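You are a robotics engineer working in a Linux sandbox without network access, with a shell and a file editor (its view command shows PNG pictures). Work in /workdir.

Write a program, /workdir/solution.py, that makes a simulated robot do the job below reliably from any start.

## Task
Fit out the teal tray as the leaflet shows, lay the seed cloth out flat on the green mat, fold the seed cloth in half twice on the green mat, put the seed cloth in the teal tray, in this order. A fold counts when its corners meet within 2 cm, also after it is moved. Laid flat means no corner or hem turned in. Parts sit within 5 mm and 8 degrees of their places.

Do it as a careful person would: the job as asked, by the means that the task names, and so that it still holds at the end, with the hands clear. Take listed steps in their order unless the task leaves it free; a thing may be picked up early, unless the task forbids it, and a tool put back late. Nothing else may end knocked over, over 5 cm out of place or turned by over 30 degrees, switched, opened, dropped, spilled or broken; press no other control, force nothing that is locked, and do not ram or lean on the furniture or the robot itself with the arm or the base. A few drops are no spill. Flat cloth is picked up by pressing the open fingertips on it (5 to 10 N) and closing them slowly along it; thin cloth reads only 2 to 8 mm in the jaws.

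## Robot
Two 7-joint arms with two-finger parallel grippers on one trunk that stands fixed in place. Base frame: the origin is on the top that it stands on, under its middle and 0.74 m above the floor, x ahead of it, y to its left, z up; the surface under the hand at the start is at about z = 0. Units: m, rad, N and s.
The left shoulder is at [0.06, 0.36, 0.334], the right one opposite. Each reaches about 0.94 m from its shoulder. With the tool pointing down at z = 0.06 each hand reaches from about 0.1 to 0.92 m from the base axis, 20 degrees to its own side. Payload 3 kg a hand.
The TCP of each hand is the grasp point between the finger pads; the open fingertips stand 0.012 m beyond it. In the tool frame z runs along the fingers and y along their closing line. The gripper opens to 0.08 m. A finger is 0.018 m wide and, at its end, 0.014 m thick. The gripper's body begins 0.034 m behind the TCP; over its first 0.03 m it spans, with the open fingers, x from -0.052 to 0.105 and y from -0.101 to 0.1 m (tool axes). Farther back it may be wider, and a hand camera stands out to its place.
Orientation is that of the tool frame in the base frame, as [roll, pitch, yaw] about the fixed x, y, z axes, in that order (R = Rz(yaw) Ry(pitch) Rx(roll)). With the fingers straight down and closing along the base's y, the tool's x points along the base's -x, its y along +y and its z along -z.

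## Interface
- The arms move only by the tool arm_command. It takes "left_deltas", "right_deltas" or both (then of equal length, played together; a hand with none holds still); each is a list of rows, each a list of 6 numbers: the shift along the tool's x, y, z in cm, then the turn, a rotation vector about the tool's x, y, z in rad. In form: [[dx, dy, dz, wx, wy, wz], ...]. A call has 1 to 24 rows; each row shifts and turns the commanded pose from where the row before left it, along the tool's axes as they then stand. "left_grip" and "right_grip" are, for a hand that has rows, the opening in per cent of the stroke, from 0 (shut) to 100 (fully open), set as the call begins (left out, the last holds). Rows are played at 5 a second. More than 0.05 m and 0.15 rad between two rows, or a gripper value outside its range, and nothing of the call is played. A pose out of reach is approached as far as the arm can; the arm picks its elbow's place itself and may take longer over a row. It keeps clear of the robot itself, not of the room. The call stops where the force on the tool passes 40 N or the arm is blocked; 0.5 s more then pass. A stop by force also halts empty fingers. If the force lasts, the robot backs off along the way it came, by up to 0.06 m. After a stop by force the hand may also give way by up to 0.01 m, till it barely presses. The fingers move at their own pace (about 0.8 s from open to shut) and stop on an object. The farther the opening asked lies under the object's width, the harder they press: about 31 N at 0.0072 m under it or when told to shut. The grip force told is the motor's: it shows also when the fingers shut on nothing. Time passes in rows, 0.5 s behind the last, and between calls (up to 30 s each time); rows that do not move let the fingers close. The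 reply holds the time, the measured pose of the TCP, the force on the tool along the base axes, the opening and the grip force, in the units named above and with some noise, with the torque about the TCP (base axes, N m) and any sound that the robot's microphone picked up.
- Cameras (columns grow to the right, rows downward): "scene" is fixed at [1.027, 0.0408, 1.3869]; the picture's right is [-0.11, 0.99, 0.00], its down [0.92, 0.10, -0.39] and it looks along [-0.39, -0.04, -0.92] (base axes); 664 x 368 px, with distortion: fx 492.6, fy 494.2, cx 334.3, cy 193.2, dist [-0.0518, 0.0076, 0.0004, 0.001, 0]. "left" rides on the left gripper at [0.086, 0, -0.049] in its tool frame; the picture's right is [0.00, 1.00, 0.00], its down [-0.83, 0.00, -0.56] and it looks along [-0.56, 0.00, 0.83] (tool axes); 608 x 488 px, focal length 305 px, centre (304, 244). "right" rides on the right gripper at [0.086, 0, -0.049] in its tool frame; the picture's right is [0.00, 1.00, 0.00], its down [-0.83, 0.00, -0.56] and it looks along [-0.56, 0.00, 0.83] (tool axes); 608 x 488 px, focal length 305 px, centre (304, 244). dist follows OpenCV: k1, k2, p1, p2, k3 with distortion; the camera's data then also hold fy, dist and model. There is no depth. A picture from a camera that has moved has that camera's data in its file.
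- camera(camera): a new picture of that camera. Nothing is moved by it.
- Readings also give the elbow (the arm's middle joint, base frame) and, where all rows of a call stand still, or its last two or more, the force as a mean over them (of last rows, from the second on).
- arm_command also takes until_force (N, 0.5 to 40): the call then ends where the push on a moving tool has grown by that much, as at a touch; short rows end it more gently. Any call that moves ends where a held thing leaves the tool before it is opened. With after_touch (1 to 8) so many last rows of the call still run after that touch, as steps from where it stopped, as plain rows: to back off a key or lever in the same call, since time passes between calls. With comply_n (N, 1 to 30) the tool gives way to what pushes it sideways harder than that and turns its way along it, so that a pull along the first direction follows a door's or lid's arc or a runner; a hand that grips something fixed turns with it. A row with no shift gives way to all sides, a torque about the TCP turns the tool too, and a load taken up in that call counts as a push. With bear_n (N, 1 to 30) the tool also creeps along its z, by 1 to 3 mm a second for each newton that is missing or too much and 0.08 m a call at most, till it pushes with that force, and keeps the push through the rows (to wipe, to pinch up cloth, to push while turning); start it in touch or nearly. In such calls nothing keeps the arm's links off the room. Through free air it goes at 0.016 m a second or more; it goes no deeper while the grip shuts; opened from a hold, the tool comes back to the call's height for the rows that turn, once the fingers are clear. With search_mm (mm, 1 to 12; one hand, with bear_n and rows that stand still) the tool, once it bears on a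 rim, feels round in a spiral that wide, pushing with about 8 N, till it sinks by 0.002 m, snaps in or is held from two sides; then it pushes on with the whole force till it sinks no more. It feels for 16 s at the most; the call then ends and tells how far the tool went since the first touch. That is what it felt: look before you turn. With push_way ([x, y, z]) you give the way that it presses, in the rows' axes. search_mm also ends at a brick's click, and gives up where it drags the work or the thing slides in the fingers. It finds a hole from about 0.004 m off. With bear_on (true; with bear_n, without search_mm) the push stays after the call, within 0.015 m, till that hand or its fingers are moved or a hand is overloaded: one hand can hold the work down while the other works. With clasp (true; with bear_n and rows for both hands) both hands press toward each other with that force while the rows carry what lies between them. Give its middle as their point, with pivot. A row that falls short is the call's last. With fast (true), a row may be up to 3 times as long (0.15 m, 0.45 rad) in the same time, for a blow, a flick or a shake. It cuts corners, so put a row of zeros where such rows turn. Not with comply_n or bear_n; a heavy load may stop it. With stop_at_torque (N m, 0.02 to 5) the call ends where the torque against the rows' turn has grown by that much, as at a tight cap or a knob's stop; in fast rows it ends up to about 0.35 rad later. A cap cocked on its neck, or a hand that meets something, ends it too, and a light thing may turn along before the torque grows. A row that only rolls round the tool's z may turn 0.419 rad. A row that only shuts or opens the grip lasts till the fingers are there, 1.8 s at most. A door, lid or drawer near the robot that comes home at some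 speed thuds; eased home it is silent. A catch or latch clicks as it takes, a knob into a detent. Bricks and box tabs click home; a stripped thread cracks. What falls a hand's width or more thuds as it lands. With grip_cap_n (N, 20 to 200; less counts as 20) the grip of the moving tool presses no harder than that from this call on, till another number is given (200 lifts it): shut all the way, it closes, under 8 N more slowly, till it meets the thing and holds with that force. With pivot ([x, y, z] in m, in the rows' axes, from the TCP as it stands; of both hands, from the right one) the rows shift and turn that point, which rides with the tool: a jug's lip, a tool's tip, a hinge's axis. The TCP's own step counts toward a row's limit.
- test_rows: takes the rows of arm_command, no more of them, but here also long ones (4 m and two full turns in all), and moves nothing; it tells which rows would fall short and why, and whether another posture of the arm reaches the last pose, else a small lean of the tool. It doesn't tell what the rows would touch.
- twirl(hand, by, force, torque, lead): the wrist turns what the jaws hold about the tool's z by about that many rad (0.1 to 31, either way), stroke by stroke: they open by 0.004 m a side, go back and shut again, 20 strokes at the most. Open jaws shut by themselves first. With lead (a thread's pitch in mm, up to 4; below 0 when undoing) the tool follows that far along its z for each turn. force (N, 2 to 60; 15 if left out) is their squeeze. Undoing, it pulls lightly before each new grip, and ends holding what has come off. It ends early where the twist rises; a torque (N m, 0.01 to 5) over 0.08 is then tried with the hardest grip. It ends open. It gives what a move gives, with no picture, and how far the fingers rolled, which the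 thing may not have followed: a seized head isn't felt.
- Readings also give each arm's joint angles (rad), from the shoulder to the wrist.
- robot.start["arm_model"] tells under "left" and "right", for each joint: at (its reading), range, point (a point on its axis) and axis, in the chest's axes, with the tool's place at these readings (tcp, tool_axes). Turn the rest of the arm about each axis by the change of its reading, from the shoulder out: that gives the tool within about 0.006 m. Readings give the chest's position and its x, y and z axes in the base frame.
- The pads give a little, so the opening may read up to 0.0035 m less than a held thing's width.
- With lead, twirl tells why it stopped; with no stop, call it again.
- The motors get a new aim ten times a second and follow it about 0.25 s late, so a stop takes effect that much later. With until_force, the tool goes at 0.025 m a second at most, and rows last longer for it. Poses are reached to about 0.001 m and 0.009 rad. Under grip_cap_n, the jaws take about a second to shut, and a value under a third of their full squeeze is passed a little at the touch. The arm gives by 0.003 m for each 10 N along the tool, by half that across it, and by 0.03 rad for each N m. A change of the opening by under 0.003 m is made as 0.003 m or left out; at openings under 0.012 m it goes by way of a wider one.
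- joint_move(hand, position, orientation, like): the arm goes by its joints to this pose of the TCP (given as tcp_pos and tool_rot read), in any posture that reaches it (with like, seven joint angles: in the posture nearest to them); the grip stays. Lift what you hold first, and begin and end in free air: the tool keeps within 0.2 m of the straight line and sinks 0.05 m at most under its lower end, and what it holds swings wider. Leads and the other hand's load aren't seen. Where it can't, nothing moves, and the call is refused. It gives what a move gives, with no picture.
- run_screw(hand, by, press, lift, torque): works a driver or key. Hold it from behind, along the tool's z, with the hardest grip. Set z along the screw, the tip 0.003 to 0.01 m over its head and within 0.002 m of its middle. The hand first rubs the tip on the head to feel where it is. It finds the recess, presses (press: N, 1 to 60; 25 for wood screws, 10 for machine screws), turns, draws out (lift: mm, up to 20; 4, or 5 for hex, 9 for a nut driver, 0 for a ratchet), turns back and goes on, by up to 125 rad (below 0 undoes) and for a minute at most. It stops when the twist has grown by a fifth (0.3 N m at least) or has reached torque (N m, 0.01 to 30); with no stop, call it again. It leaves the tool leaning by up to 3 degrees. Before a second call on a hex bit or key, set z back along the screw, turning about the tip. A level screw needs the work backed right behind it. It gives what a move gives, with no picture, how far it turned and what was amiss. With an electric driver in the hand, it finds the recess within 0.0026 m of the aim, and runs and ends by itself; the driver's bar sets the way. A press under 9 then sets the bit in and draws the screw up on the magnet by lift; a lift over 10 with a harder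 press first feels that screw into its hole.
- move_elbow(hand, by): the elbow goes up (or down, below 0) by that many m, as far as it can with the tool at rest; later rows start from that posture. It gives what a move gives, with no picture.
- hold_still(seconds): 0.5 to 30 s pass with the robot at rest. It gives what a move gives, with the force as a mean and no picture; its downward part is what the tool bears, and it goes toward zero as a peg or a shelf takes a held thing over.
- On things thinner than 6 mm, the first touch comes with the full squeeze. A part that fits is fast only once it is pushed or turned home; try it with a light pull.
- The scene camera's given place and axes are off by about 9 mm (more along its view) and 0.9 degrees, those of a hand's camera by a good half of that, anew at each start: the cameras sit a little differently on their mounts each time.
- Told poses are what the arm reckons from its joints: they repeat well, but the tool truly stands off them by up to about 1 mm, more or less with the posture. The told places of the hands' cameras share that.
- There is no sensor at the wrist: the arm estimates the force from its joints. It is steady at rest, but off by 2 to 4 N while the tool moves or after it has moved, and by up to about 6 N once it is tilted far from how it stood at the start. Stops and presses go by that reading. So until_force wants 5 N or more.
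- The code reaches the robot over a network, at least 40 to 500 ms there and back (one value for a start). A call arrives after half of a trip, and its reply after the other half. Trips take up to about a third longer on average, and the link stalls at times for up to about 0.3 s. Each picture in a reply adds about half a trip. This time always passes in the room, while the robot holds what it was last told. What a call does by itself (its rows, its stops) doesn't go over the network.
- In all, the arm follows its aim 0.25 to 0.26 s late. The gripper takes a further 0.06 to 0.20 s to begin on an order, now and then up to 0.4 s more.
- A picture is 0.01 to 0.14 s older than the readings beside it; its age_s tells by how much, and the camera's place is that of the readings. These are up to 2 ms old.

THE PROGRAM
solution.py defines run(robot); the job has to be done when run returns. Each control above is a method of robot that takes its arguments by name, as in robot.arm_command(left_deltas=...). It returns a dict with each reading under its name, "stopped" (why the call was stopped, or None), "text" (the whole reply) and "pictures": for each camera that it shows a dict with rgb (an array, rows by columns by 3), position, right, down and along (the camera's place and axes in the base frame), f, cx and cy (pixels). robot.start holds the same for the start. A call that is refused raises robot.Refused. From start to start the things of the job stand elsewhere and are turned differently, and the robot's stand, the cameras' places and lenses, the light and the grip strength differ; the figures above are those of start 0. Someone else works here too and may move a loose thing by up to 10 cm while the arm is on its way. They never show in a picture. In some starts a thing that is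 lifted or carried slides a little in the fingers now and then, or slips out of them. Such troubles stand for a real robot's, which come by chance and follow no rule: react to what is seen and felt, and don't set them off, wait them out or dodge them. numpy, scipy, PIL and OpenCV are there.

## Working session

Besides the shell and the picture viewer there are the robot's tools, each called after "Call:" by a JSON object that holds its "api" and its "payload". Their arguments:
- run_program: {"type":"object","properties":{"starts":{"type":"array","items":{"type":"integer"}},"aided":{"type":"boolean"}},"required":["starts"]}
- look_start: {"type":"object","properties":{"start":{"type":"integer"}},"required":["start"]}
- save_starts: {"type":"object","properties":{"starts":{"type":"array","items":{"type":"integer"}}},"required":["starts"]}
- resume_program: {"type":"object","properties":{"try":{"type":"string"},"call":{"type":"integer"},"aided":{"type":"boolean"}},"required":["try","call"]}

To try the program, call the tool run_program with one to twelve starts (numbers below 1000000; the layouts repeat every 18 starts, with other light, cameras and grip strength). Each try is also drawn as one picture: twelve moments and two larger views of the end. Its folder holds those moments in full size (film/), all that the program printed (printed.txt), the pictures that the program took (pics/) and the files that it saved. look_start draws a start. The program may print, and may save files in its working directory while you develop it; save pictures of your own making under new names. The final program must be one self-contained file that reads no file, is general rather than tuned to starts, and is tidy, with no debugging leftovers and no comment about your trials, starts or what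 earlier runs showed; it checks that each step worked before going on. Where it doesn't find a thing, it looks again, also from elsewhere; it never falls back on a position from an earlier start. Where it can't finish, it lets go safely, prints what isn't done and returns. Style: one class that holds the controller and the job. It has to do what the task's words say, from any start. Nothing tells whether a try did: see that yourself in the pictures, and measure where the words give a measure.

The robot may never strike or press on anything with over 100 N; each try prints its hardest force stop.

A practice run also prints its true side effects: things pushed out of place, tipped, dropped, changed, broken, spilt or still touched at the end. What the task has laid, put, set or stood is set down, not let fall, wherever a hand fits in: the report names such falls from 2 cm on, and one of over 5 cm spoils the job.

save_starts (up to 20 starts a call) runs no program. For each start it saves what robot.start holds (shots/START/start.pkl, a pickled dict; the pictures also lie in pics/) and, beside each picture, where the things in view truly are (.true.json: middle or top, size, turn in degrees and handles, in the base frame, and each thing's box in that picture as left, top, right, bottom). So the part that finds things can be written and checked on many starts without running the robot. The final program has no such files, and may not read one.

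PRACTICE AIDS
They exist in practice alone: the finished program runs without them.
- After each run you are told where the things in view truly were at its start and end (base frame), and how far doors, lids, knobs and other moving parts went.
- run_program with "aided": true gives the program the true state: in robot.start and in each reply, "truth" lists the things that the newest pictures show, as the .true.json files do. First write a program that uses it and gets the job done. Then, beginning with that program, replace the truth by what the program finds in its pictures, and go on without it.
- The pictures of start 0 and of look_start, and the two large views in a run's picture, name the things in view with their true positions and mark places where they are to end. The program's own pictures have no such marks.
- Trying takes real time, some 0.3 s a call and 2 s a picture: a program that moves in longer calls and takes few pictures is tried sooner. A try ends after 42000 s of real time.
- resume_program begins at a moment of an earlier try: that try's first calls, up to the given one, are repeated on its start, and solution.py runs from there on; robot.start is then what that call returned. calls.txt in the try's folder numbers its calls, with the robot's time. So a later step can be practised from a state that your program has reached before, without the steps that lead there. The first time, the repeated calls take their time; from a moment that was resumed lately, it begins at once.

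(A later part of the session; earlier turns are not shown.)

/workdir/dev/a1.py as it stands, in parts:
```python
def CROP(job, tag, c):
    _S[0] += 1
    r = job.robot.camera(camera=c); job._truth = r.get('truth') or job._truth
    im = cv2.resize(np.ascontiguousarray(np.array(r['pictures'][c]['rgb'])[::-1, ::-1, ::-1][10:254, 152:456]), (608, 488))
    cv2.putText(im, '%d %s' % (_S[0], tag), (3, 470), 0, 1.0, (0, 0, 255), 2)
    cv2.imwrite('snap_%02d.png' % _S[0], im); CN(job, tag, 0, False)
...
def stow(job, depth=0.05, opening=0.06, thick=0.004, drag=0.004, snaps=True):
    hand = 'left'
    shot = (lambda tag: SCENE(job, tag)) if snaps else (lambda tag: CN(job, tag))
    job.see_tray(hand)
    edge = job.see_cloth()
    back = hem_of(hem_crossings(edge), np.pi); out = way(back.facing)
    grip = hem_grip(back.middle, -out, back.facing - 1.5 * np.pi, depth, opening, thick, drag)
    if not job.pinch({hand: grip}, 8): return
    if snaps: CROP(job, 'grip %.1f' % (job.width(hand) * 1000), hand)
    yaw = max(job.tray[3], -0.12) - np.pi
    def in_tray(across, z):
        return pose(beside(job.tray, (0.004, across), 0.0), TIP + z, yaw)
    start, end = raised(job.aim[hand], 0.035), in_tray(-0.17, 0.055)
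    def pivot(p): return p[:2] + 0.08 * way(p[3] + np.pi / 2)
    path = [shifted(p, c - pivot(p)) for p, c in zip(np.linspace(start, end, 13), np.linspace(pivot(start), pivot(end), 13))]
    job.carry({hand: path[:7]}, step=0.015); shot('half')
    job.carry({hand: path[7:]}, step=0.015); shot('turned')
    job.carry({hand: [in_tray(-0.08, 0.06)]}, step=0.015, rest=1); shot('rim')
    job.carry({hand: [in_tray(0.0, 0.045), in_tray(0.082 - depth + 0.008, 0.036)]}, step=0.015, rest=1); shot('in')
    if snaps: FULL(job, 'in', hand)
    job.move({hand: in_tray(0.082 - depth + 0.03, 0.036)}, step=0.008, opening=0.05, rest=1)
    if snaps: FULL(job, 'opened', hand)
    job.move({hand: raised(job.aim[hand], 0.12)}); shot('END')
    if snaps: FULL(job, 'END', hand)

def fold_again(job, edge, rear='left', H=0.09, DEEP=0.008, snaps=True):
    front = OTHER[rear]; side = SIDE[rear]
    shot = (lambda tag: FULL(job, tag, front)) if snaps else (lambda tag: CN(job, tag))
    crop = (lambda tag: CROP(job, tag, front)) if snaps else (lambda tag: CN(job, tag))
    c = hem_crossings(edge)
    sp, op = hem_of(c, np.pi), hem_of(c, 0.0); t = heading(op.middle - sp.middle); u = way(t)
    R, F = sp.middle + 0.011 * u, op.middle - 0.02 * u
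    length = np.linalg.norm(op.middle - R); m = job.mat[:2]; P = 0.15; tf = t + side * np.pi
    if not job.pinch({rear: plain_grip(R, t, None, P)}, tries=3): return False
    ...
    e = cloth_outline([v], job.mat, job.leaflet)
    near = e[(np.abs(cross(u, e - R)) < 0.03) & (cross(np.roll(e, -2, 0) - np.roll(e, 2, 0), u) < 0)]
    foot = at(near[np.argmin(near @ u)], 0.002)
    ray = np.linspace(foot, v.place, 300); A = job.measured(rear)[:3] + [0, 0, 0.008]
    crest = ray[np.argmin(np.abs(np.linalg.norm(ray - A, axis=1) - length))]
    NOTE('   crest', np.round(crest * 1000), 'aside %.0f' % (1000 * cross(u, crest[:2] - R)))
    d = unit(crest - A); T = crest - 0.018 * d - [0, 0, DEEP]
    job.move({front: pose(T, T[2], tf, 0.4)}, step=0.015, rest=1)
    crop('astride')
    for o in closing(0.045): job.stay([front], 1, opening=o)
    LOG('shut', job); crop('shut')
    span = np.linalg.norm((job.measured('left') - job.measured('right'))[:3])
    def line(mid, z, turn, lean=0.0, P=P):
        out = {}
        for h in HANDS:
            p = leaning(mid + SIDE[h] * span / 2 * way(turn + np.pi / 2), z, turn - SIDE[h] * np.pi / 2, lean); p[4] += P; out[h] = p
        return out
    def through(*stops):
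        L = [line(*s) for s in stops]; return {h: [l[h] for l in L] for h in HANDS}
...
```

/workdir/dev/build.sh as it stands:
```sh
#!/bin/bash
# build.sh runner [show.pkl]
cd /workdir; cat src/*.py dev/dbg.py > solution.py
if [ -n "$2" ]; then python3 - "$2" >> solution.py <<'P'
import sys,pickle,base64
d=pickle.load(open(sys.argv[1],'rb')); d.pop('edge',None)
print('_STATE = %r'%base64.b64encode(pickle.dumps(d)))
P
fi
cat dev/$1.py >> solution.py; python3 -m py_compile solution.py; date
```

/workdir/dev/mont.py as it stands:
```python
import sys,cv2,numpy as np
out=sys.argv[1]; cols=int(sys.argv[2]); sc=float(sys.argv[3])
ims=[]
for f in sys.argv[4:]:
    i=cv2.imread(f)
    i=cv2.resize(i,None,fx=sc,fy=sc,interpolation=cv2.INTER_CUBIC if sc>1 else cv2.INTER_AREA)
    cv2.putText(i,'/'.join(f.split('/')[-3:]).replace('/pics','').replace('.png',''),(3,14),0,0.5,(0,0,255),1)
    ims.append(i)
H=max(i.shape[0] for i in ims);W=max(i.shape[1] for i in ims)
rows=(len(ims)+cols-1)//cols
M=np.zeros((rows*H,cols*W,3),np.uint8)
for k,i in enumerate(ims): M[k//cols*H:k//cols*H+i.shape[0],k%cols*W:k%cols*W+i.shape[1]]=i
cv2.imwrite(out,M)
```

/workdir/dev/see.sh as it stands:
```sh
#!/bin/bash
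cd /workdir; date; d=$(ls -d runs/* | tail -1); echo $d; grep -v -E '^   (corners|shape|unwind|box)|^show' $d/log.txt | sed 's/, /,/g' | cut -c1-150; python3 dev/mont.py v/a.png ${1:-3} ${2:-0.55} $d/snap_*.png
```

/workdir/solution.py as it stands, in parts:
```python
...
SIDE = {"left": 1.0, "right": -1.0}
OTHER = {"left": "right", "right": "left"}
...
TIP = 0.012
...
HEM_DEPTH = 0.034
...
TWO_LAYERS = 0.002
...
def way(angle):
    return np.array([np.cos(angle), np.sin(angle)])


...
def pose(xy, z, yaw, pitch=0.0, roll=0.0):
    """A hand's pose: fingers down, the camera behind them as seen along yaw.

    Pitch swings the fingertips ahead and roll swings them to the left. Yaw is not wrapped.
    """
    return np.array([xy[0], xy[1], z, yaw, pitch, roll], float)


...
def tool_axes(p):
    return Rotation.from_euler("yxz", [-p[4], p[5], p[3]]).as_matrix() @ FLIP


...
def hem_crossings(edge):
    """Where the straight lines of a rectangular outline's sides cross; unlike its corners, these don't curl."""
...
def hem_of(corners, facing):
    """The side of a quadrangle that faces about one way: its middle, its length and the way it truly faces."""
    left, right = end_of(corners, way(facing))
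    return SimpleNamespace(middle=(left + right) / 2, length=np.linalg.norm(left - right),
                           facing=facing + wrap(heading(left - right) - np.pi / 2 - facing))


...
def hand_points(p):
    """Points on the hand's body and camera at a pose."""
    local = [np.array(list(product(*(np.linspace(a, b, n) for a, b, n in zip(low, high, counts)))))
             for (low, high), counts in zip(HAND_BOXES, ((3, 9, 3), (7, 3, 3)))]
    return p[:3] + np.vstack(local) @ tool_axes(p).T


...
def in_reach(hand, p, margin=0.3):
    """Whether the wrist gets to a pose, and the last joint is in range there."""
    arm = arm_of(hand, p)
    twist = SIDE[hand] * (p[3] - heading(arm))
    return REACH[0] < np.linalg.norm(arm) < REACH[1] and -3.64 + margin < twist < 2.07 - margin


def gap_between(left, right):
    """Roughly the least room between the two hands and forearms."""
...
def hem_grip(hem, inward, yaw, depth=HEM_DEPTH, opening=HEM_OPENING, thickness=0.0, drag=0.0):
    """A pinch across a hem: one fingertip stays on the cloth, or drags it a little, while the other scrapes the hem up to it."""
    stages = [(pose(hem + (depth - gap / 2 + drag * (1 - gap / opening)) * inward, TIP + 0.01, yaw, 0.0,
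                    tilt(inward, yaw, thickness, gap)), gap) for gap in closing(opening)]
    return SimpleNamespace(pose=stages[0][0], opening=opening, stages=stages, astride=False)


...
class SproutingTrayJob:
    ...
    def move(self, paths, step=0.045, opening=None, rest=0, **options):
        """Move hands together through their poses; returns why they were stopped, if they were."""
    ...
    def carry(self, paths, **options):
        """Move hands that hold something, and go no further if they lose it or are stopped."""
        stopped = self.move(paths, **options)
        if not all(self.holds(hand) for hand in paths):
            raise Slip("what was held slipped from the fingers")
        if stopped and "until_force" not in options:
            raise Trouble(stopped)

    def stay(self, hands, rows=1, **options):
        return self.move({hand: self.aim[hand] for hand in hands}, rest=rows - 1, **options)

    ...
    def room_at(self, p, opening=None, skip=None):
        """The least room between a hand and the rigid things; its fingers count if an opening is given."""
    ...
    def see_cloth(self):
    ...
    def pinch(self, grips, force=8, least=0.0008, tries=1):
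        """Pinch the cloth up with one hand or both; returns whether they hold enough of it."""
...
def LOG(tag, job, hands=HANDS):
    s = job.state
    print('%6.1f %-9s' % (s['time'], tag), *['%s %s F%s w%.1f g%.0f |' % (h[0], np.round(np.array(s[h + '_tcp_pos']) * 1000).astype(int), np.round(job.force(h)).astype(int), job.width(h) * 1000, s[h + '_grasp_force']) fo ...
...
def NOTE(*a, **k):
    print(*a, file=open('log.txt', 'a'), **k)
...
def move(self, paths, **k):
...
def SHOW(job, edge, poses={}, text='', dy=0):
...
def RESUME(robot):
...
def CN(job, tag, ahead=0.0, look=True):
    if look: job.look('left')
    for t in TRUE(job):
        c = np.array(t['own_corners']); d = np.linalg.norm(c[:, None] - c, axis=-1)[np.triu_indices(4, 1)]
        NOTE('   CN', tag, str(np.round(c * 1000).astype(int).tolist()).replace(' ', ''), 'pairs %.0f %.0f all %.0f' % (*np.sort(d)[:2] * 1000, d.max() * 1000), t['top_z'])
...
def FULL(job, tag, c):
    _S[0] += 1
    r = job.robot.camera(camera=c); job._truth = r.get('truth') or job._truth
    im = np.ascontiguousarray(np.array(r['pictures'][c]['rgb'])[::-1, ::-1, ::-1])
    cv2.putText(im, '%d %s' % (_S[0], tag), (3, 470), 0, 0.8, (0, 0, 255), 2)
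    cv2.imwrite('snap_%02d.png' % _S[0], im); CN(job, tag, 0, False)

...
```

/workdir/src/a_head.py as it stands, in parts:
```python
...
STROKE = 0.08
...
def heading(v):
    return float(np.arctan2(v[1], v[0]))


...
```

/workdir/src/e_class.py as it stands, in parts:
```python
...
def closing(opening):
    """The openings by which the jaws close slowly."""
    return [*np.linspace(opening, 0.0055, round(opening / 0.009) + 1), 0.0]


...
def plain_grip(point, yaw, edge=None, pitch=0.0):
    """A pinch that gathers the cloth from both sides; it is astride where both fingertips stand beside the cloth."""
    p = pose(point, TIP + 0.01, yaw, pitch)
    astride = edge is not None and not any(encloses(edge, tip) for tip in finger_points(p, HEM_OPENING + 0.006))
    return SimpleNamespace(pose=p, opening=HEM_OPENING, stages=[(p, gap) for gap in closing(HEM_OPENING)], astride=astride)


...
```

```bash
cd /workdir && ls runs/065_start9 dev/old | head -60 && sed -n '/def rise/,/def see_tray/p' src/f_parts.py | head -120
```

```text
dev/old:
e1.py
e2.py
e3.py
e4.py
src_041
src_050
src_051
src_052
src_054
src_061
x1.py
x2.py
x3.py
x4.py
x5.py
x6.py
x7.py
x8.py
x9.py
y1.py
z1.py
z2.py
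z3.py
z4.py
z5.py
z6.py
z_lib.py

runs/065_start9:
calls.txt
film
film.png
log.txt
pics
printed.txt
show_01.pkl
show_01.png
snap_01.png
snap_02.png
snap_03.png
snap_04.png
snap_05.png
snap_06.png
solution.py
    def rise(self, hands):
        low = {hand: raised(self.aim[hand], SAFE_HEIGHT - self.aim[hand][2]) for hand in hands
               if self.aim[hand][2] < SAFE_HEIGHT - 0.03}
        if low:
            self.move(low, step=0.03)

    def travel(self, hand, goal):
        """Take one hand to a pose by a way that is clear of the table's things, and park the other."""
        other, start = OTHER[hand], self.aim[hand]
        holding = self.width(hand) < STROKE - 0.01 and self.state[hand + "_grasp_force"] > 5
        self.rise([other])
        parked = pose((0.5, self.mat[1] + SIDE[other] * 0.53 + 0.03), 0.38, -0.3 * SIDE[other])
        if np.linalg.norm(self.aim[other] - parked) > 0.02:
            self.move({other: parked})
        ends = [raised(p, max(SAFE_HEIGHT - p[2], 0.0)) for p in (start, goal)]
        path = [ends[0], *(shifted(p, (max(0.46 - p[0], 0.0), 0.0)) for p in ends), ends[1], goal]
        if np.linalg.norm((goal - start)[:2]) < 0.12 and min(start[2], goal[2]) > 0.1:
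            path = [goal]
        path = [p for p, before in zip(path, [start] + path) if np.linalg.norm(p - before) > 1e-4] or [goal]
        (self.carry if holding else self.move)({hand: path}, step=0.035, rest=1)
        if np.linalg.norm(self.aim[hand] - goal) > 0.004:
            self.move({hand: raised(self.aim[hand], max(0.2 - self.aim[hand][2], 0.0))})
            self.unwind()
            self.move({hand: [ends[1], goal]}, step=0.025, rest=1)
        if np.linalg.norm(self.aim[hand] - goal) > 0.004:
            raise Trouble("the " + hand + " hand could not get to its place")

    def lower(self, hand, goal, clear):
        """Bring a hand down to a pose, feeling its way over the last stretch; returns by how much it fell short."""
        if self.aim[hand][2] > goal[2] + clear + 0.002 and self.move({hand: raised(goal, clear)}, step=0.02):
            return clear
        for _ in range(4):
            before = self.measured(hand)[2]
            self.move({hand: goal}, step=0.004, until_force=7)
            if self.measured(hand)[2] - goal[2] < 0.006 or before - self.measured(hand)[2] < 0.003:
                break
        LOG('lowered', self, [hand])
        return self.measured(hand)[2] - goal[2]

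    def release(self, hand, opening):
        self.stay([hand], 1, opening=opening)
        self.move({hand: shifted(raised(self.aim[hand], 0.06), -0.06 * tool_axes(self.aim[hand])[:2, 2])}, step=0.02)

    # ------------------------------------------------------------ the laths

    def lath_grips(self, hand, lath, offsets):
        """The ways in which a hand can take a lath, the best first; an offset puts its middle ahead of the fingers."""
        grips, boxes = [], self.boxes(lath)
        jaws = ((0.046, 0.0), (0.039, 0.0), (0.032, 0.0), (0.036, 0.005), (0.036, -0.005))
        for turns, offset, (opening, aside) in product(range(-2, 3), offsets, jaws):
            place = pose(lath, lath[2], lath[3] + turns * np.pi, lath[4] * (-1) ** turns)
            p = bringing(pose((offset, aside), 0.0, 0.0), place)
            if not in_reach(hand, p):
                continue
            tips = finger_points(p, opening)
            floor = max([0.001] + [size[2] for box, size in boxes if beyond_box(tips, box, size).min() < 0.0025])
            depth = min(p[2] - floor - 0.0015, 0.003)
            bite = depth + (0.006 if abs(lath[5]) < 0.25 else 0.003 if abs(lath[5]) < 1.0 else 0.009)
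            p[2] += TIP - depth
            missed = sum(np.linalg.norm((miss - p)[:2]) < 0.012 for miss in self.misses)
            if self.room_at(p, skip=lath) > 0.008 and self.room_at(raised(p, 0.1), STROKE) > 0.008 and bite > -0.001:
                worth = 100 * bite + 10 * opening - 20 * abs(aside) - 2 * abs(offset) - 0.05 * abs(p[3] + SIDE[hand] * 0.9) - 0.4 * missed
                grips.append(SimpleNamespace(pose=p, opening=opening, bite=bite, worth=worth,
                                             held=pose((offset, 0.0), depth - TIP, 0.0)))
        return sorted(grips, key=lambda grip: -grip.worth)

    def seating_grips(self, lath):
        """The grips with which the left hand can put a lath straight into the tray."""
        grips = self.lath_grips("left", lath, (0.04,)) if abs(lath[5]) < 0.3 and abs(lath[4]) < 0.04 else []
        return [grip for grip in grips if grip.bite > 0.007 and np.linalg.norm(grip.pose[:2] - shoulder("left")) < 0.75]

    def take_lath(self, hand, lath, grip):
        """Take a lath, after a last look at it from just above."""
        self.move({hand: self.aim[hand]}, opening=STROKE)
        self.travel(hand, raised(grip.pose, 0.1))
        view = self.look(hand)
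        now, share = fit_lath([view], [yellowness(view)], lath, [0.01, 0.01, FIXED, 0.05, FIXED, FIXED], (16, 8, 4, 2))
        NOTE('   hover', hand, np.round((now - lath)[[0, 1, 3]] * 1000, 1), round(share, 2), 'bite %.1f open %.0f s %.0f' % (grip.bite * 1000, grip.opening * 1000, grip.held[0] * 1000))
        if share < 0.25 or np.linalg.norm((now - lath)[:2]) > 0.025:
            raise Trouble("the lath is no longer where it was seen")
        goal = shifted(grip.pose, now - lath) + [0, 0, 0, now[3] - lath[3], 0, 0]
        goal[:2] += (turned(now[3] - lath[3]) - np.eye(3))[:2, :2] @ (grip.pose - lath)[:2]
        self.stay([hand], 1, opening=grip.opening)
        short = self.lower(hand, goal, 0.025)
        if short < grip.bite - 0.0015:
            self.stay([hand], 1, opening=0.0)
            LOG('shut', self, [hand])
            self.move({hand: raised(self.aim[hand], 0.008)}, step=0.004)
            if 0.008 < self.width(hand) < 0.029:
                self.laths = [other for other in self.laths if other is not lath]
                self.carry({hand: raised(self.aim[hand], 0.06)}, step=0.02)
                LOG('lifted', self, [hand])
                return grip.held - [0, 0, max(short, 0.0), 0, 0, 0]
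        self.misses.append(grip.pose)
        self.release(hand, grip.opening)
        raise Trouble("a lath could not be taken")

    def free_place(self, hand, held):
        """Where on the mat a hand can lay its lath for the left hand."""
        places = np.array([pose(self.mat[:2] + [x, y], LATH[2] / 2, yaw)
                           for x, y, yaw in product(*[np.arange(-0.165, 0.17, 0.015)] * 2, np.pi / 4 * np.arange(-4, 5))])
        along, across = (places[:, None, :2] + np.linspace(-0.109, 0.109, 9)[:, None] * way(places[:, 3] + turn).T[:, None]
                         for turn in (0.0, np.pi / 2))
        own, hands = (sample(self.clearance, (spots - self.table()[0, 0])[..., ::-1] / 0.004, 1.0) for spots in (along, across))
        worth = (np.minimum(own.min(1), 0.07) + 0.01 * np.minimum(hands / 0.02, 1).sum(1)
                 - 0.003 * np.abs(places[:, 3] - self.aim[hand][3]) - 0.1 * np.abs(places[:, 1] - self.mat[1] - 0.08))
        for k in np.argsort(-worth):
            if (own[k].min() < 0.02 or np.abs(along[k] - self.mat[:2]).max() > self.mat[3] / 2 - 0.03
                    or any(beyond_box(along[k], box, size).min() < 0.05 for box, size in self.boxes())):
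                continue
            p = bringing(held, places[k])
            if in_reach(hand, p) and self.room_at(p) > 0.003 and self.seating_grips(places[k]):
                return places[k]
        raise Trouble("there is no room on the mat for a lath")

    def lay_lath(self, hand, held):
        """Lay a held lath flat on the mat; returns its place. One that is held on edge is then tipped over."""
        place = self.free_place(hand, held)
        goal = bringing(held, place)
        NOTE('   stage', np.round(place, 3), np.round(goal, 3))
```

```bash
cd /workdir && cat > dev/flap.py <<'E'

def fold_again(job, edge, hand, side, aside=0.01, top_roll=1.2, end=(30, 0.8), snaps=True):
    """side: the end that is turned over."""
    other = OTHER[hand]
    def shot(tag):
        if not snaps: return CN(job, tag)
        s = SIDE[other]
        job.move({other: pose(job.mat[:2] + [0.19, 0.11 * s], 0.1, -2.2 * s, 0.5)}); FULL(job, tag, other)
    corners = hem_crossings(edge)
    near = hem_of(corners, side * np.pi / 2); far = hem_of(corners, near.facing - side * np.pi)
    half = np.linalg.norm(near.middle - far.middle) / 2
    def over(hem, facing, inside, z, roll=0.0):
        ahead = facing - side * np.pi / 2
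        return pose(hem.middle - inside * way(facing) + aside * way(ahead), z, ahead, 0.0, side * roll)
    start = over(near, near.facing, 0.0, TIP)
    grip = hem_grip(start[:2], -way(near.facing), start[3], thickness=0.0016)
    if not job.pinch({hand: grip}, least=TWO_LAYERS): return False
    CN(job, 'pinched')
    flap = half - HEM_DEPTH
    def arc(deg, roll, slack=0.004):
        a = np.radians(deg)
        p = over(near, near.facing, half - (flap - slack) * np.cos(a), (flap - slack) * np.sin(a) + 0.005, roll)
        p[:3] -= TIP * tool_axes(p)[:, 2]
        return p
    job.carry({hand: [arc(30, 0.5, 0.008), arc(60, min(top_roll, 1.0), 0.012), arc(90, top_roll, 0.012)]}, step=0.02, rest=1); shot('top')
    job.carry({hand: [arc(112, top_roll, 0.012), arc(130, min(top_roll, 1.1), 0.01)]}, step=0.02, rest=1); shot('over')
    p = arc(180 - end[0], end[1], 0.007)
    NOTE('   room', job.room_at(p), hand_points(p)[:, 2].min())
    job.carry({hand: [p]}, step=0.012, rest=1); LOG('laid', job); shot('laid')
    job.stay([hand], 1, opening=0.03); shot('open')
    p = job.aim[hand].copy(); p[:3] -= 0.05 * tool_axes(p)[:, 2]
    job.move({hand: p}, step=0.02, rest=1); shot('back')
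    job.move({hand: pose(p, 0.2, p[3])})
    return True
E
cat > dev/a1_run.py <<'E'

def run(robot):
    job = RESUME(robot)
    try:
        fold_again(job, job.see_cloth(), 'left', -1, end=(35, 0.85))
        edge = job.see_cloth(); SHOW(job, edge); CN(job, 'FOLDED', 0, False)
    except Trouble as e:
        NOTE('TROUBLE', e)
E
cat dev/stow.py dev/flap.py dev/a1_run.py > dev/a1.py; dev/build.sh a1 runs/055_start9/show_09.pkl
python3 - <<'E'
import solution as S, numpy as np
for deg,roll,sl in ((30,.5,.008),(60,1.0,.012),(90,1.2,.012),(112,1.2,.012),(130,1.1,.01),(145,.85,.007)):
    a=np.radians(deg); f=0.125
    p=S.pose((0.545,0.005-(f-sl)*np.cos(a)),(f-sl)*np.sin(a)+0.005,0,0,-roll); p[:3]-=S.TIP*S.tool_axes(p)[:,2]
    h=S.hand_points(p); print(deg,np.round(p,3),np.round(h[h[:,2].argmin()],3), S.in_reach('left',p))
E
```

```text
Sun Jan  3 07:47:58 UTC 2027
30 [ 0.545 -0.091  0.074  0.     0.    -0.5  ] [0.579 0.014 0.055] True
60 [ 0.545 -0.041  0.109  0.     0.    -1.   ] [0.579 0.042 0.043] True
90 [ 0.545  0.016  0.122  0.     0.    -1.2  ] [0.579 0.084 0.041] True
112 [ 0.545  0.059  0.114  0.     0.    -1.2  ] [0.579 0.127 0.032] True
130 [ 0.545  0.09   0.099  0.     0.    -1.1  ] [0.579 0.166 0.024] True
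145 [ 0.545  0.111  0.081  0.     0.    -0.85 ] [0.579 0.203 0.027] True
```

Call:
{"api": "resume_program", "payload": {"try": "055_start9", "call": 395, "aided": true}}

```text
start 9: the program ran to its end; ended at 708 s after 35 calls; force stops 0; side effects: none; picture: runs/066_start9/film.png
truly, at the start (base frame, m): teal tray middle [0.514, 0.329, 0.016], turned 95.0 degrees; bamboo lath middle [0.581, -0.47, 0.011], turned -138.0 degrees; bamboo lath middle [0.539, -0.342, 0.022], turned 90.0 degrees; bamboo lath middle [0.539, -0.288, 0.022], turned 90.0 degrees; bamboo lath middle [0.509, -0.213, 0.016], turned 76.0 degrees; white seed label middle [0.37, -0.286, 0.049], turned 90.0 degrees; seed cloth middle [0.452, -0.017, 0.021], its own corners [[0.558, -0.043, 0.018], [0.473, -0.025, 0.001], [0.359, -0.014, 0.001], [0.484, -0.042, 0.034]], 17% lying open; green mat top [0.51, 0.005, 0.0], turned 90.0 degrees; teal tray top [0.521, 0.33, 0.016], turned 95.0 degrees; parts board middle [0.509, -0.315, 0.014], turned 90.0 degrees; leaflet middle [0.163, -0.013, 0.133], turned 91.0 degrees
truly, at the end (base frame, m): teal tray middle [0.514, 0.329, 0.016], turned 95.0 degrees; bamboo lath middle [0.528, 0.253, 0.01], turned -85.0 degrees; bamboo lath middle [0.524, 0.304, 0.01], turned 95.0 degrees; bamboo lath middle [0.518, 0.356, 0.01], turned 95.0 degrees; bamboo lath middle [0.511, 0.407, 0.01], turned 96.0 degrees; white seed label middle [0.399, 0.318, 0.053], turned 94.0 degrees; seed cloth middle [0.542, 0.073, 0.006], its own corners [[0.605, 0.138, 0.008], [0.616, 0.16, 0.001], [0.616, 0.164, 0.009], [0.604, 0.14, 0.007]], 29% lying open; green mat top [0.51, 0.005, 0.0], turned 90.0 degrees; teal tray top [0.521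, 0.33, 0.016], turned 95.0 degrees; parts board middle [0.509, -0.315, 0.014], turned 90.0 degrees; leaflet middle [0.163, -0.013, 0.133], turned 91.0 degrees
```

```bash
cd /workdir && dev/see.sh 3 0.6
```

```text
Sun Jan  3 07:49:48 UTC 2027
runs/066_start9
 676.5 pressed   l [ 550 -144   14] F[0 1 5] w44.1 g1 | r [ 461 -375  300] F[ 1  1 -1] w80.0 g0 |  rt11
 683.3 pinch     l [ 550 -124   15] F[ 0 -1  3] w4.9 g1 | r [ 461 -375  300] F[ 0  0 -1] w80.0 g0 | stopped in row 2 (left hand): the held thing left 
 684.3 lifted    l [ 550 -124   29] F[0 0 1] w2.6 g41 | r [ 461 -375  300] F[ 1  1 -1] w80.0 g0 |  rt32
   CN pinched [[609,-136,33],[616,160,1],[616,164,9],[613,-136,30]] pairs 5 9 all 301 0.033
   CN top [[609,24,122],[616,160,1],[616,164,9],[593,34,86]] pairs 9 41 all 182 0.13
   CN over [[601,105,90],[616,160,1],[616,164,9],[576,112,59]] pairs 9 40 all 106 0.106
   room 0.013651910437537247 0.027074321676609996
 694.6 laid      l [554 108  80] F[-1  0  2] w2.6 g41 | r [ 700 -106   99] F[ 1  0 -1] w80.0 g0 |  rt65
   CN laid [[607,123,73],[616,160,1],[616,164,9],[603,132,53]] pairs 9 22 all 81 0.087
   CN open [[605,138,8],[616,160,1],[616,164,9],[604,140,7]] pairs 2 9 all 28 0.037
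   CN back [[605,138,8],[616,160,1],[616,164,9],[604,140,7]] pairs 2 9 all 28 0.037
   CN FOLDED [[605,138,8],[616,160,1],[616,164,9],[604,140,7]] pairs 2 9 all 28 0.037
```

View /workdir/v/a.png

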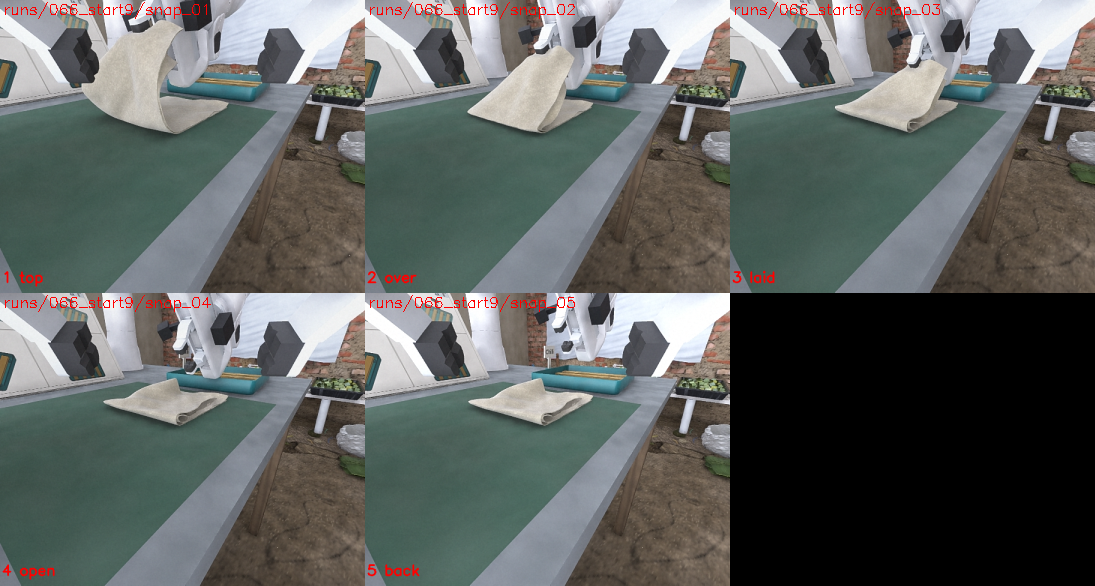

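```bash
cd /workdir && python3 - <<'E'
s=open('dev/flap.py').read()
a=s.index("    job.carry({hand: [arc(30"); b=s.index("    job.stay([hand], 1, opening=0.03)")
s=s[:a]+'''    def land(inside, z, roll): return over(far, far.facing + side * np.pi, -inside, z, roll)
    job.carry({hand: [arc(30, 0.5, 0.008), arc(60, min(top_roll, 1.0), 0.012), arc(90, top_roll, 0.012), arc(112, top_roll, 0.005)]}, step=0.02, rest=1)
    for e in end:
        p = land(*e); NOTE('   room %.3f %.3f' % (job.room_at(p), hand_points(p)[:, 2].min()))
        job.carry({hand: [p]}, step=0.012, rest=1); shot('laid')
'''+s[b:].replace("; shot('back')","")
s=s.replace("near.facing - side * np.pi)","near.facing - side * np.pi)").replace("job.move({other: pose(job.mat[:2] + [0.19, 0.11 * s], 0.1, -2.2 * s, 0.5)})","job.move({other: pose(job.mat[:2] + [0.12, 0.04 * s], 0.1, -2.1 * s, 0.3)})")
open('dev/flap.py','w').write(s)
E
sed -i "s/fold_again(job, job.see_cloth(), .*/fold_again(job, job.see_cloth(), 'right', 1, end=[(0.045, 0.085, 0.8), (0.036, 0.06, 0.6), (0.032, 0.045, 0.5)])/" dev/a1_run.py
cat dev/stow.py dev/flap.py dev/a1_run.py > dev/a1.py; dev/build.sh a1 runs/055_start9/show_09.pkl; tail -12 dev/flap.py
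python3 - <<'E'
import solution as S, numpy as np
print(S.gap_between(S.pose((0.63,0.045),0.1,-2.1,0.3), S.pose((0.548,-0.11),0.085,0,0,0.8)))
E
```

```text
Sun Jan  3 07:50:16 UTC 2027
        p[:3] -= TIP * tool_axes(p)[:, 2]
        return p
    def land(inside, z, roll): return over(far, far.facing + side * np.pi, -inside, z, roll)
    job.carry({hand: [arc(30, 0.5, 0.008), arc(60, min(top_roll, 1.0), 0.012), arc(90, top_roll, 0.012), arc(112, top_roll, 0.005)]}, step=0.02, rest=1)
    for e in end:
        p = land(*e); NOTE('   room %.3f %.3f' % (job.room_at(p), hand_points(p)[:, 2].min()))
        job.carry({hand: [p]}, step=0.012, rest=1); shot('laid')
    job.stay([hand], 1, opening=0.03); shot('open')
    p = job.aim[hand].copy(); p[:3] -= 0.05 * tool_axes(p)[:, 2]
    job.move({hand: p}, step=0.02, rest=1)
    job.move({hand: pose(p, 0.2, p[3])})
    return True
0.08121971475511996
```

Call:
{"api": "resume_program", "payload": {"try": "055_start9", "call": 395, "aided": true}}

```text
start 9: the program ran to its end; ended at 708 s after 35 calls; force stops 0; side effects: none; picture: runs/067_start9/film.png
truly, at the start (base frame, m): teal tray middle [0.514, 0.329, 0.016], turned 95.0 degrees; bamboo lath middle [0.581, -0.47, 0.011], turned -138.0 degrees; bamboo lath middle [0.539, -0.342, 0.022], turned 90.0 degrees; bamboo lath middle [0.539, -0.288, 0.022], turned 90.0 degrees; bamboo lath middle [0.509, -0.213, 0.016], turned 76.0 degrees; white seed label middle [0.37, -0.286, 0.049], turned 90.0 degrees; seed cloth middle [0.452, -0.017, 0.021], its own corners [[0.558, -0.043, 0.018], [0.473, -0.025, 0.001], [0.359, -0.014, 0.001], [0.484, -0.042, 0.034]], 17% lying open; green mat top [0.51, 0.005, 0.0], turned 90.0 degrees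; teal tray top [0.521, 0.33, 0.016], turned 95.0 degrees; parts board middle [0.509, -0.315, 0.014], turned 90.0 degrees; leaflet middle [0.163, -0.013, 0.133], turned 91.0 degrees
truly, at the end (base frame, m): teal tray middle [0.514, 0.329, 0.016], turned 95.0 degrees; bamboo lath middle [0.528, 0.253, 0.01], turned -85.0 degrees; bamboo lath middle [0.524, 0.304, 0.01], turned 95.0 degrees; bamboo lath middle [0.518, 0.356, 0.01], turned 95.0 degrees; bamboo lath middle [0.511, 0.407, 0.01], turned 96.0 degrees; white seed label middle [0.399, 0.318, 0.053], turned 94.0 degrees; seed cloth middle [0.542, -0.08, 0.008], its own corners [[0.614, -0.15, 0.005], [0.596, -0.153, 0.01], [0.585, -0.176, 0.001], [0.617, -0.143, 0.005]], 27% lying open; green mat top [0.51, 0.005, 0.0], turned 90.0 degrees; teal tray top [0.521, 0.33, 0.016], turned 95.0 degrees; parts board middle [0.509, -0.315, 0.014], turned 90.0 degrees; leaflet middle [0.163, -0.013, 0.133], turned 91.0 degrees
```

```bash
cd /workdir && dev/see.sh 3 0.6; d=$(ls -d runs/* | tail -1); python3 dev/mont.py v/a.png 3 0.6 $d/snap_*.png $d/show_01.png
```

```text
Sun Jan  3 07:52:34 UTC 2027
runs/067_start9
 675.0 pressed   l [461 384 300] F[0 0 1] w80.0 g0 | r [548 150  13] F[ 0 -1  5] w44.1 g1 |  rt11
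 682.0 pinch     l [461 384 300] F[0 0 1] w80.0 g0 | r [548 128  14] F[0 5 9] w5.5 g7 |  rt34
 683.5 lifted    l [461 384 300] F[0 0 1] w80.0 g0 | r [547 126  23] F[0 1 0] w2.6 g41 |  rt39
   CN pinched [[614,-150,7],[587,155,16],[607,127,45],[617,-143,5]] pairs 8 45 all 306 0.045
   room 0.022 0.036
   CN laid [[614,-150,7],[597,-124,81],[583,-152,64],[617,-143,5]] pairs 8 36 all 81 0.095
   room 0.023 0.031
   CN laid [[614,-150,7],[597,-132,53],[588,-162,49],[617,-143,5]] pairs 8 32 all 56 0.073
   room 0.018 0.026
   CN laid [[614,-150,7],[596,-138,39],[586,-167,37],[617,-143,5]] pairs 8 31 all 51 0.059
   CN open [[614,-150,6],[594,-151,14],[581,-174,12],[617,-143,5]] pairs 8 22 all 48 0.053
   CN FOLDED [[614,-150,5],[596,-153,10],[585,-176,1],[617,-143,5]] pairs 8 19 all 46 0.043
```

View /workdir/v/a.png

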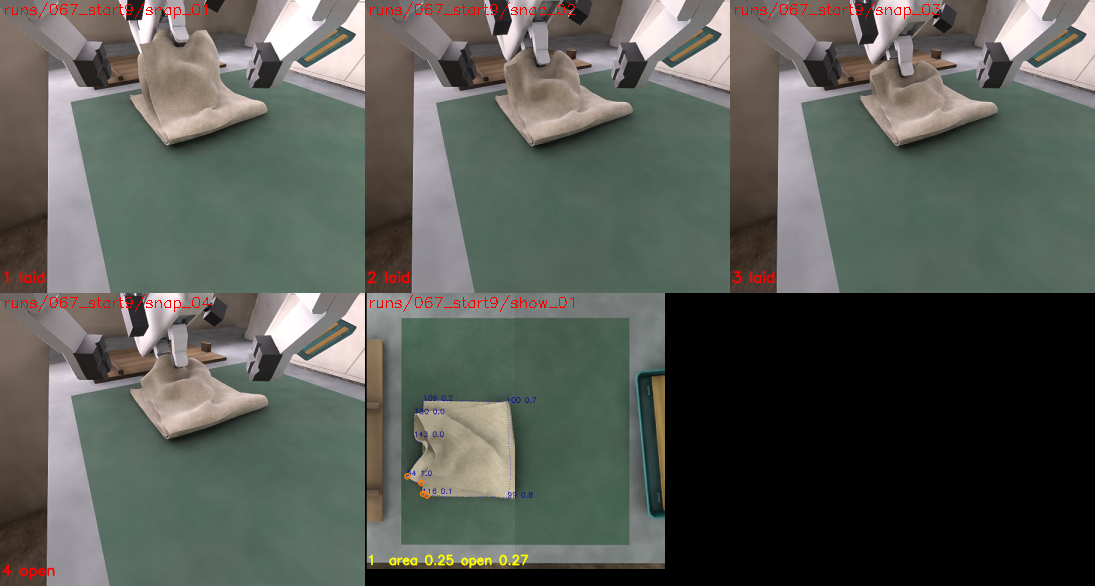

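```bash
cd /workdir && python3 - <<'E'
s=open('dev/fold2.py').read()
s=s.replace("DEEP=0.008, snaps=True)","DEEP=0.008, STAGES=((0.042, 0), (0.035, 0.006), (0.028, 0.012), (0.021, 0.018), (0.014, 0.023), (0.006, 0.023), (0.0, 0.023)), snaps=True)")
s=s.replace("    for o in closing(0.045): job.stay([front], 1, opening=o)\n","""    for o, down in STAGES:
        job.move({front: pose(T, T[2] - down, tf, 0.4)}, step=0.003, opening=o)
        if 0.01 < o < 0.045 and snaps: crop('o%.0f' % (o * 1000))
""").replace("    crop('astride')\n","").replace("shot('turned')","CN(job, 'turned')").replace("shot('laid')","CN(job, 'laid')")
open('dev/fold2.py','w').write(s)
E
sed -i "s/fold_again(job, job.see_cloth(), .*/fold_again(job, job.see_cloth(), 'right')/" dev/a1_run.py
cat > dev/mk.sh <<'E'
#!/bin/bash
cd /workdir; cat dev/stow.py dev/fold2.py dev/a1_run.py > dev/a1.py; dev/build.sh a1 ${1:-runs/055_start9/show_09.pkl}
E
chmod +x dev/mk.sh; dev/mk.sh
```

```text
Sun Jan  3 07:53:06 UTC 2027
```

Call:
{"api": "resume_program", "payload": {"try": "055_start9", "call": 395, "aided": true}}

```text
start 9: the program ran to its end; ended at 733 s after 45 calls; force stops 0; side effects: none; picture: runs/068_start9/film.png
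truly, at the start (base frame, m): teal tray middle [0.514, 0.329, 0.016], turned 95.0 degrees; bamboo lath middle [0.581, -0.47, 0.011], turned -138.0 degrees; bamboo lath middle [0.539, -0.342, 0.022], turned 90.0 degrees; bamboo lath middle [0.539, -0.288, 0.022], turned 90.0 degrees; bamboo lath middle [0.509, -0.213, 0.016], turned 76.0 degrees; white seed label middle [0.37, -0.286, 0.049], turned 90.0 degrees; seed cloth middle [0.452, -0.017, 0.021], its own corners [[0.558, -0.043, 0.018], [0.473, -0.025, 0.001], [0.359, -0.014, 0.001], [0.484, -0.042, 0.034]], 17% lying open; green mat top [0.51, 0.005, 0.0], turned 90.0 degrees; teal tray top [0.521, 0.33, 0.016], turned 95.0 degrees; parts board middle [0.509, -0.315, 0.014], turned 90.0 degrees; leaflet middle [0.163, -0.013, 0.133], turned 91.0 degrees
truly, at the end (base frame, m): teal tray middle [0.514, 0.329, 0.016], turned 95.0 degrees; bamboo lath middle [0.528, 0.253, 0.01], turned -85.0 degrees; bamboo lath middle [0.524, 0.304, 0.01], turned 95.0 degrees; bamboo lath middle [0.518, 0.356, 0.01], turned 95.0 degrees; bamboo lath middle [0.511, 0.407, 0.01], turned 96.0 degrees; white seed label middle [0.399, 0.318, 0.053], turned 94.0 degrees; seed cloth middle [0.528, 0.015, 0.004], its own corners [[0.59, 0.104, 0.007], [0.594, 0.092, 0.003], [0.591, 0.099, 0.001], [0.575, 0.104, 0.003]], 27% lying open; green mat top [0.51, 0.005, 0.0], turned 90.0 degrees; teal tray top [0.521, 0.33, 0.016], turned 95.0 degrees; parts board middle [0.509, -0.315, 0.014], turned 90.0 degrees; leaflet middle [0.163, -0.013, 0.133], turned 91.0 degrees
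```

```bash
cd /workdir && dev/see.sh 4 0.5
```

```text
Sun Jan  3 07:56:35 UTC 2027
runs/068_start9
 675.1 pressed   l [461 384 300] F[0 0 1] w80.0 g0 | r [472   4  14] F[1 0 5] w44.1 g0 |  rt12
 683.1 pinch     l [461 384 300] F[0 0 1] w80.0 g0 | r [470   4  14] F[2 3 7] w3.2 g41 |  rt35
 684.1 lifted    l [461 384 300] F[0 0 1] w80.0 g0 | r [469   3  26] F[0 2 0] w3.2 g42 |  rt39
   CN mid [[585,-123,6],[585,124,1],[584,128,8],[588,-115,5]] pairs 8 9 all 251 0.097
   crest [610.  -3.  51.] aside -6
   CN o42 [[585,-123,6],[585,124,1],[584,128,8],[588,-115,5]] pairs 8 9 all 251 0.097
   CN o35 [[585,-122,6],[585,123,1],[584,128,8],[588,-115,5]] pairs 8 9 all 250 0.097
   CN o28 [[585,-121,6],[585,123,1],[584,127,8],[588,-113,5]] pairs 8 9 all 248 0.097
   CN o21 [[585,-119,6],[585,122,1],[584,126,8],[589,-111,5]] pairs 8 9 all 245 0.097
   CN o14 [[586,-115,6],[586,118,1],[586,122,8],[590,-106,4]] pairs 8 10 all 237 0.097
 701.6 shut      l [594  -2  27] F[-1  0  1] w4.1 g41 | r [470   4  90] F[2 1 0] w3.2 g41 |  rt92
   CN shut [[589,-109,6],[592,105,1],[593,107,8],[594,-96,3]] pairs 7 14 all 216 0.097
   CN turned [[643,94,65],[628,85,60],[618,102,66],[635,102,89]] pairs 18 21 all 34 0.214
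 717.9 laid      l [476  74  26] F[ 0 -1  2] w4.1 g41 | r [475 -65  26] F[0 0 0] w3.2 g41 |  rt164
   CN laid [[587,104,7],[592,92,3],[589,99,1],[570,103,5]] pairs 8 8 all 25 0.05
   CN FOLDED [[590,104,7],[594,92,3],[591,99,1],[575,104,3]] pairs 8 8 all 22 0.017
```

View /workdir/v/a.png

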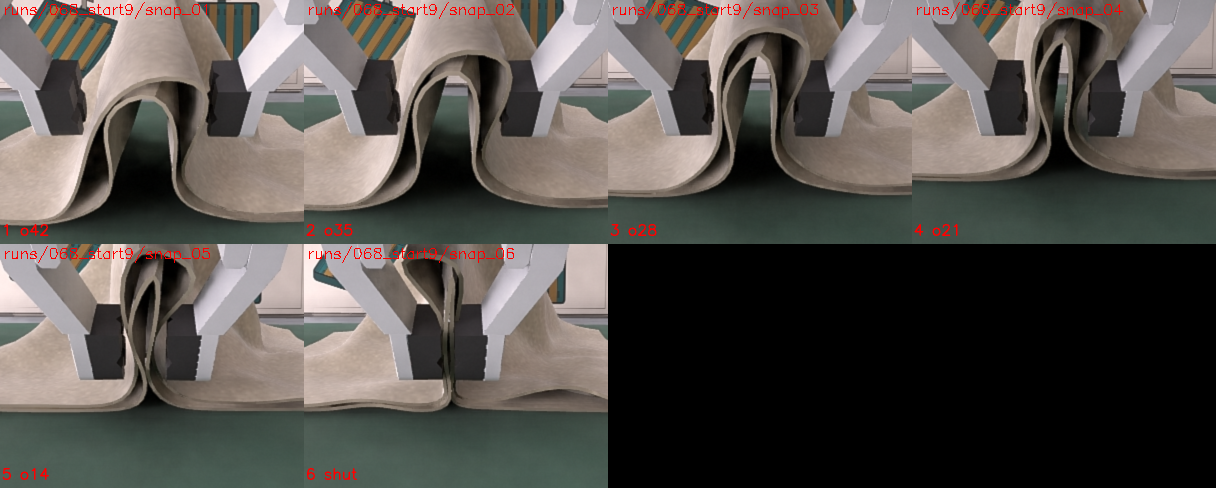

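```bash
cd /workdir && cat > dev/a1_run.py <<'E'

def run(robot):
    job = RESUME(robot)
    edge = job.see_cloth(); rear, front = 'right', 'left'
    c = hem_crossings(edge)
    sp, op = hem_of(c, np.pi), hem_of(c, 0.0); t = heading(op.middle - sp.middle); u = way(t)
    R = sp.middle + 0.011 * u
    job.pinch({rear: plain_grip(R, t, None, 0.3)}, tries=3)
    job.carry({rear: pose(R, 0.045, t, 0.3)}, step=0.015, rest=1)
    job.move({front: [pose(op.middle + [0.05, 0.15], 0.2, -np.pi, 0.2), pose(op.middle + [0.045, 0], 0.045, -np.pi, 0.45)]}, opening=STROKE, rest=1)
    for H, P, back in ((0.045, 0.3, 0), (0.065, 0.2, 0), (0.065, 0.05, 0.0), (0.09, 0.05, 0), (0.115, 0.05, 0), (0.14, 0.05, 0), (0.14, 0.3, -0.03), (0.09, 0.2, -0.01)):
        job.carry({rear: pose(R - back * u, H, t, P)}, step=0.015, rest=1); CROP(job, '%.0f_%.2f' % (H * 1000, P), front)
E
dev/mk.sh
```

```text
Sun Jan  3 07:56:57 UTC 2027
```

Call:
{"api": "resume_program", "payload": {"try": "055_start9", "call": 395, "aided": true}}

```text
start 9: the program ran to its end; ended at 701 s after 33 calls; force stops 0; side effects: seed cloth is still touched; picture: runs/069_start9/film.png
truly, at the start (base frame, m): teal tray middle [0.514, 0.329, 0.016], turned 95.0 degrees; bamboo lath middle [0.581, -0.47, 0.011], turned -138.0 degrees; bamboo lath middle [0.539, -0.342, 0.022], turned 90.0 degrees; bamboo lath middle [0.539, -0.288, 0.022], turned 90.0 degrees; bamboo lath middle [0.509, -0.213, 0.016], turned 76.0 degrees; white seed label middle [0.37, -0.286, 0.049], turned 90.0 degrees; seed cloth middle [0.452, -0.017, 0.021], its own corners [[0.558, -0.043, 0.018], [0.473, -0.025, 0.001], [0.359, -0.014, 0.001], [0.484, -0.042, 0.034]], 17% lying open; green mat top [0.51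, 0.005, 0.0], turned 90.0 degrees; teal tray top [0.521, 0.33, 0.016], turned 95.0 degrees; parts board middle [0.509, -0.315, 0.014], turned 90.0 degrees; leaflet middle [0.163, -0.013, 0.133], turned 91.0 degrees
truly, at the end (base frame, m): teal tray middle [0.514, 0.329, 0.016], turned 95.0 degrees; bamboo lath middle [0.528, 0.253, 0.01], turned -85.0 degrees; bamboo lath middle [0.524, 0.304, 0.01], turned 95.0 degrees; bamboo lath middle [0.518, 0.356, 0.01], turned 95.0 degrees; bamboo lath middle [0.511, 0.407, 0.01], turned 96.0 degrees; white seed label middle [0.399, 0.318, 0.053], turned 94.0 degrees; seed cloth middle [0.531, 0.008, 0.027], its own corners [[0.546, -0.087, 0.005], [0.559, 0.093, 0.001], [0.558, 0.097, 0.008], [0.553, -0.084, 0.004]], 20% lying open; teal tray top [0.521, 0.33, 0.016], turned 95.0 degrees; leaflet middle [0.163, -0.013, 0.133], turned 91.0 degrees; parts board middle [0.509, -0.315, 0.014], turned 90.0 degrees
```

```bash
cd /workdir && dev/see.sh 4 0.5
```

```text
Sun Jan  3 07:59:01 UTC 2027
runs/069_start9
 675.0 pressed   l [461 384 300] F[0 0 1] w80.0 g0 | r [473   4  16] F[1 0 5] w44.1 g0 |  rt11
 683.5 pinch     l [461 384 300] F[0 0 1] w80.0 g0 | r [470   4  16] F[ 2  2 10] w3.2 g41 |  rt36
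 684.4 lifted    l [461 384 300] F[0 0 1] w80.0 g0 | r [470   3  27] F[ 1  1 -1] w3.2 g41 |  rt39
   CN 45_0.30 [[593,-148,7],[597,156,1],[595,160,8],[597,-141,5]] pairs 8 8 all 308 0.047
   CN 65_0.20 [[589,-141,7],[591,148,1],[589,152,8],[592,-134,5]] pairs 8 8 all 293 0.066
   CN 65_0.05 [[588,-139,7],[590,146,1],[589,151,9],[592,-132,5]] pairs 8 9 all 290 0.067
   CN 90_0.05 [[578,-129,7],[580,135,1],[578,140,9],[582,-122,5]] pairs 8 10 all 269 0.092
   CN 115_0.05 [[567,-112,6],[569,118,1],[567,122,10],[571,-105,5]] pairs 8 10 all 234 0.117
   CN 140_0.05 [[552,-88,6],[559,94,1],[558,96,12],[557,-82,5]] pairs 8 11 all 184 0.142
   CN 140_0.30 [[546,-87,5],[558,93,1],[556,96,10],[553,-84,4]] pairs 8 10 all 183 0.143
   CN 90_0.20 [[546,-87,5],[559,93,1],[558,97,8],[553,-84,4]] pairs 8 8 all 184 0.091
```

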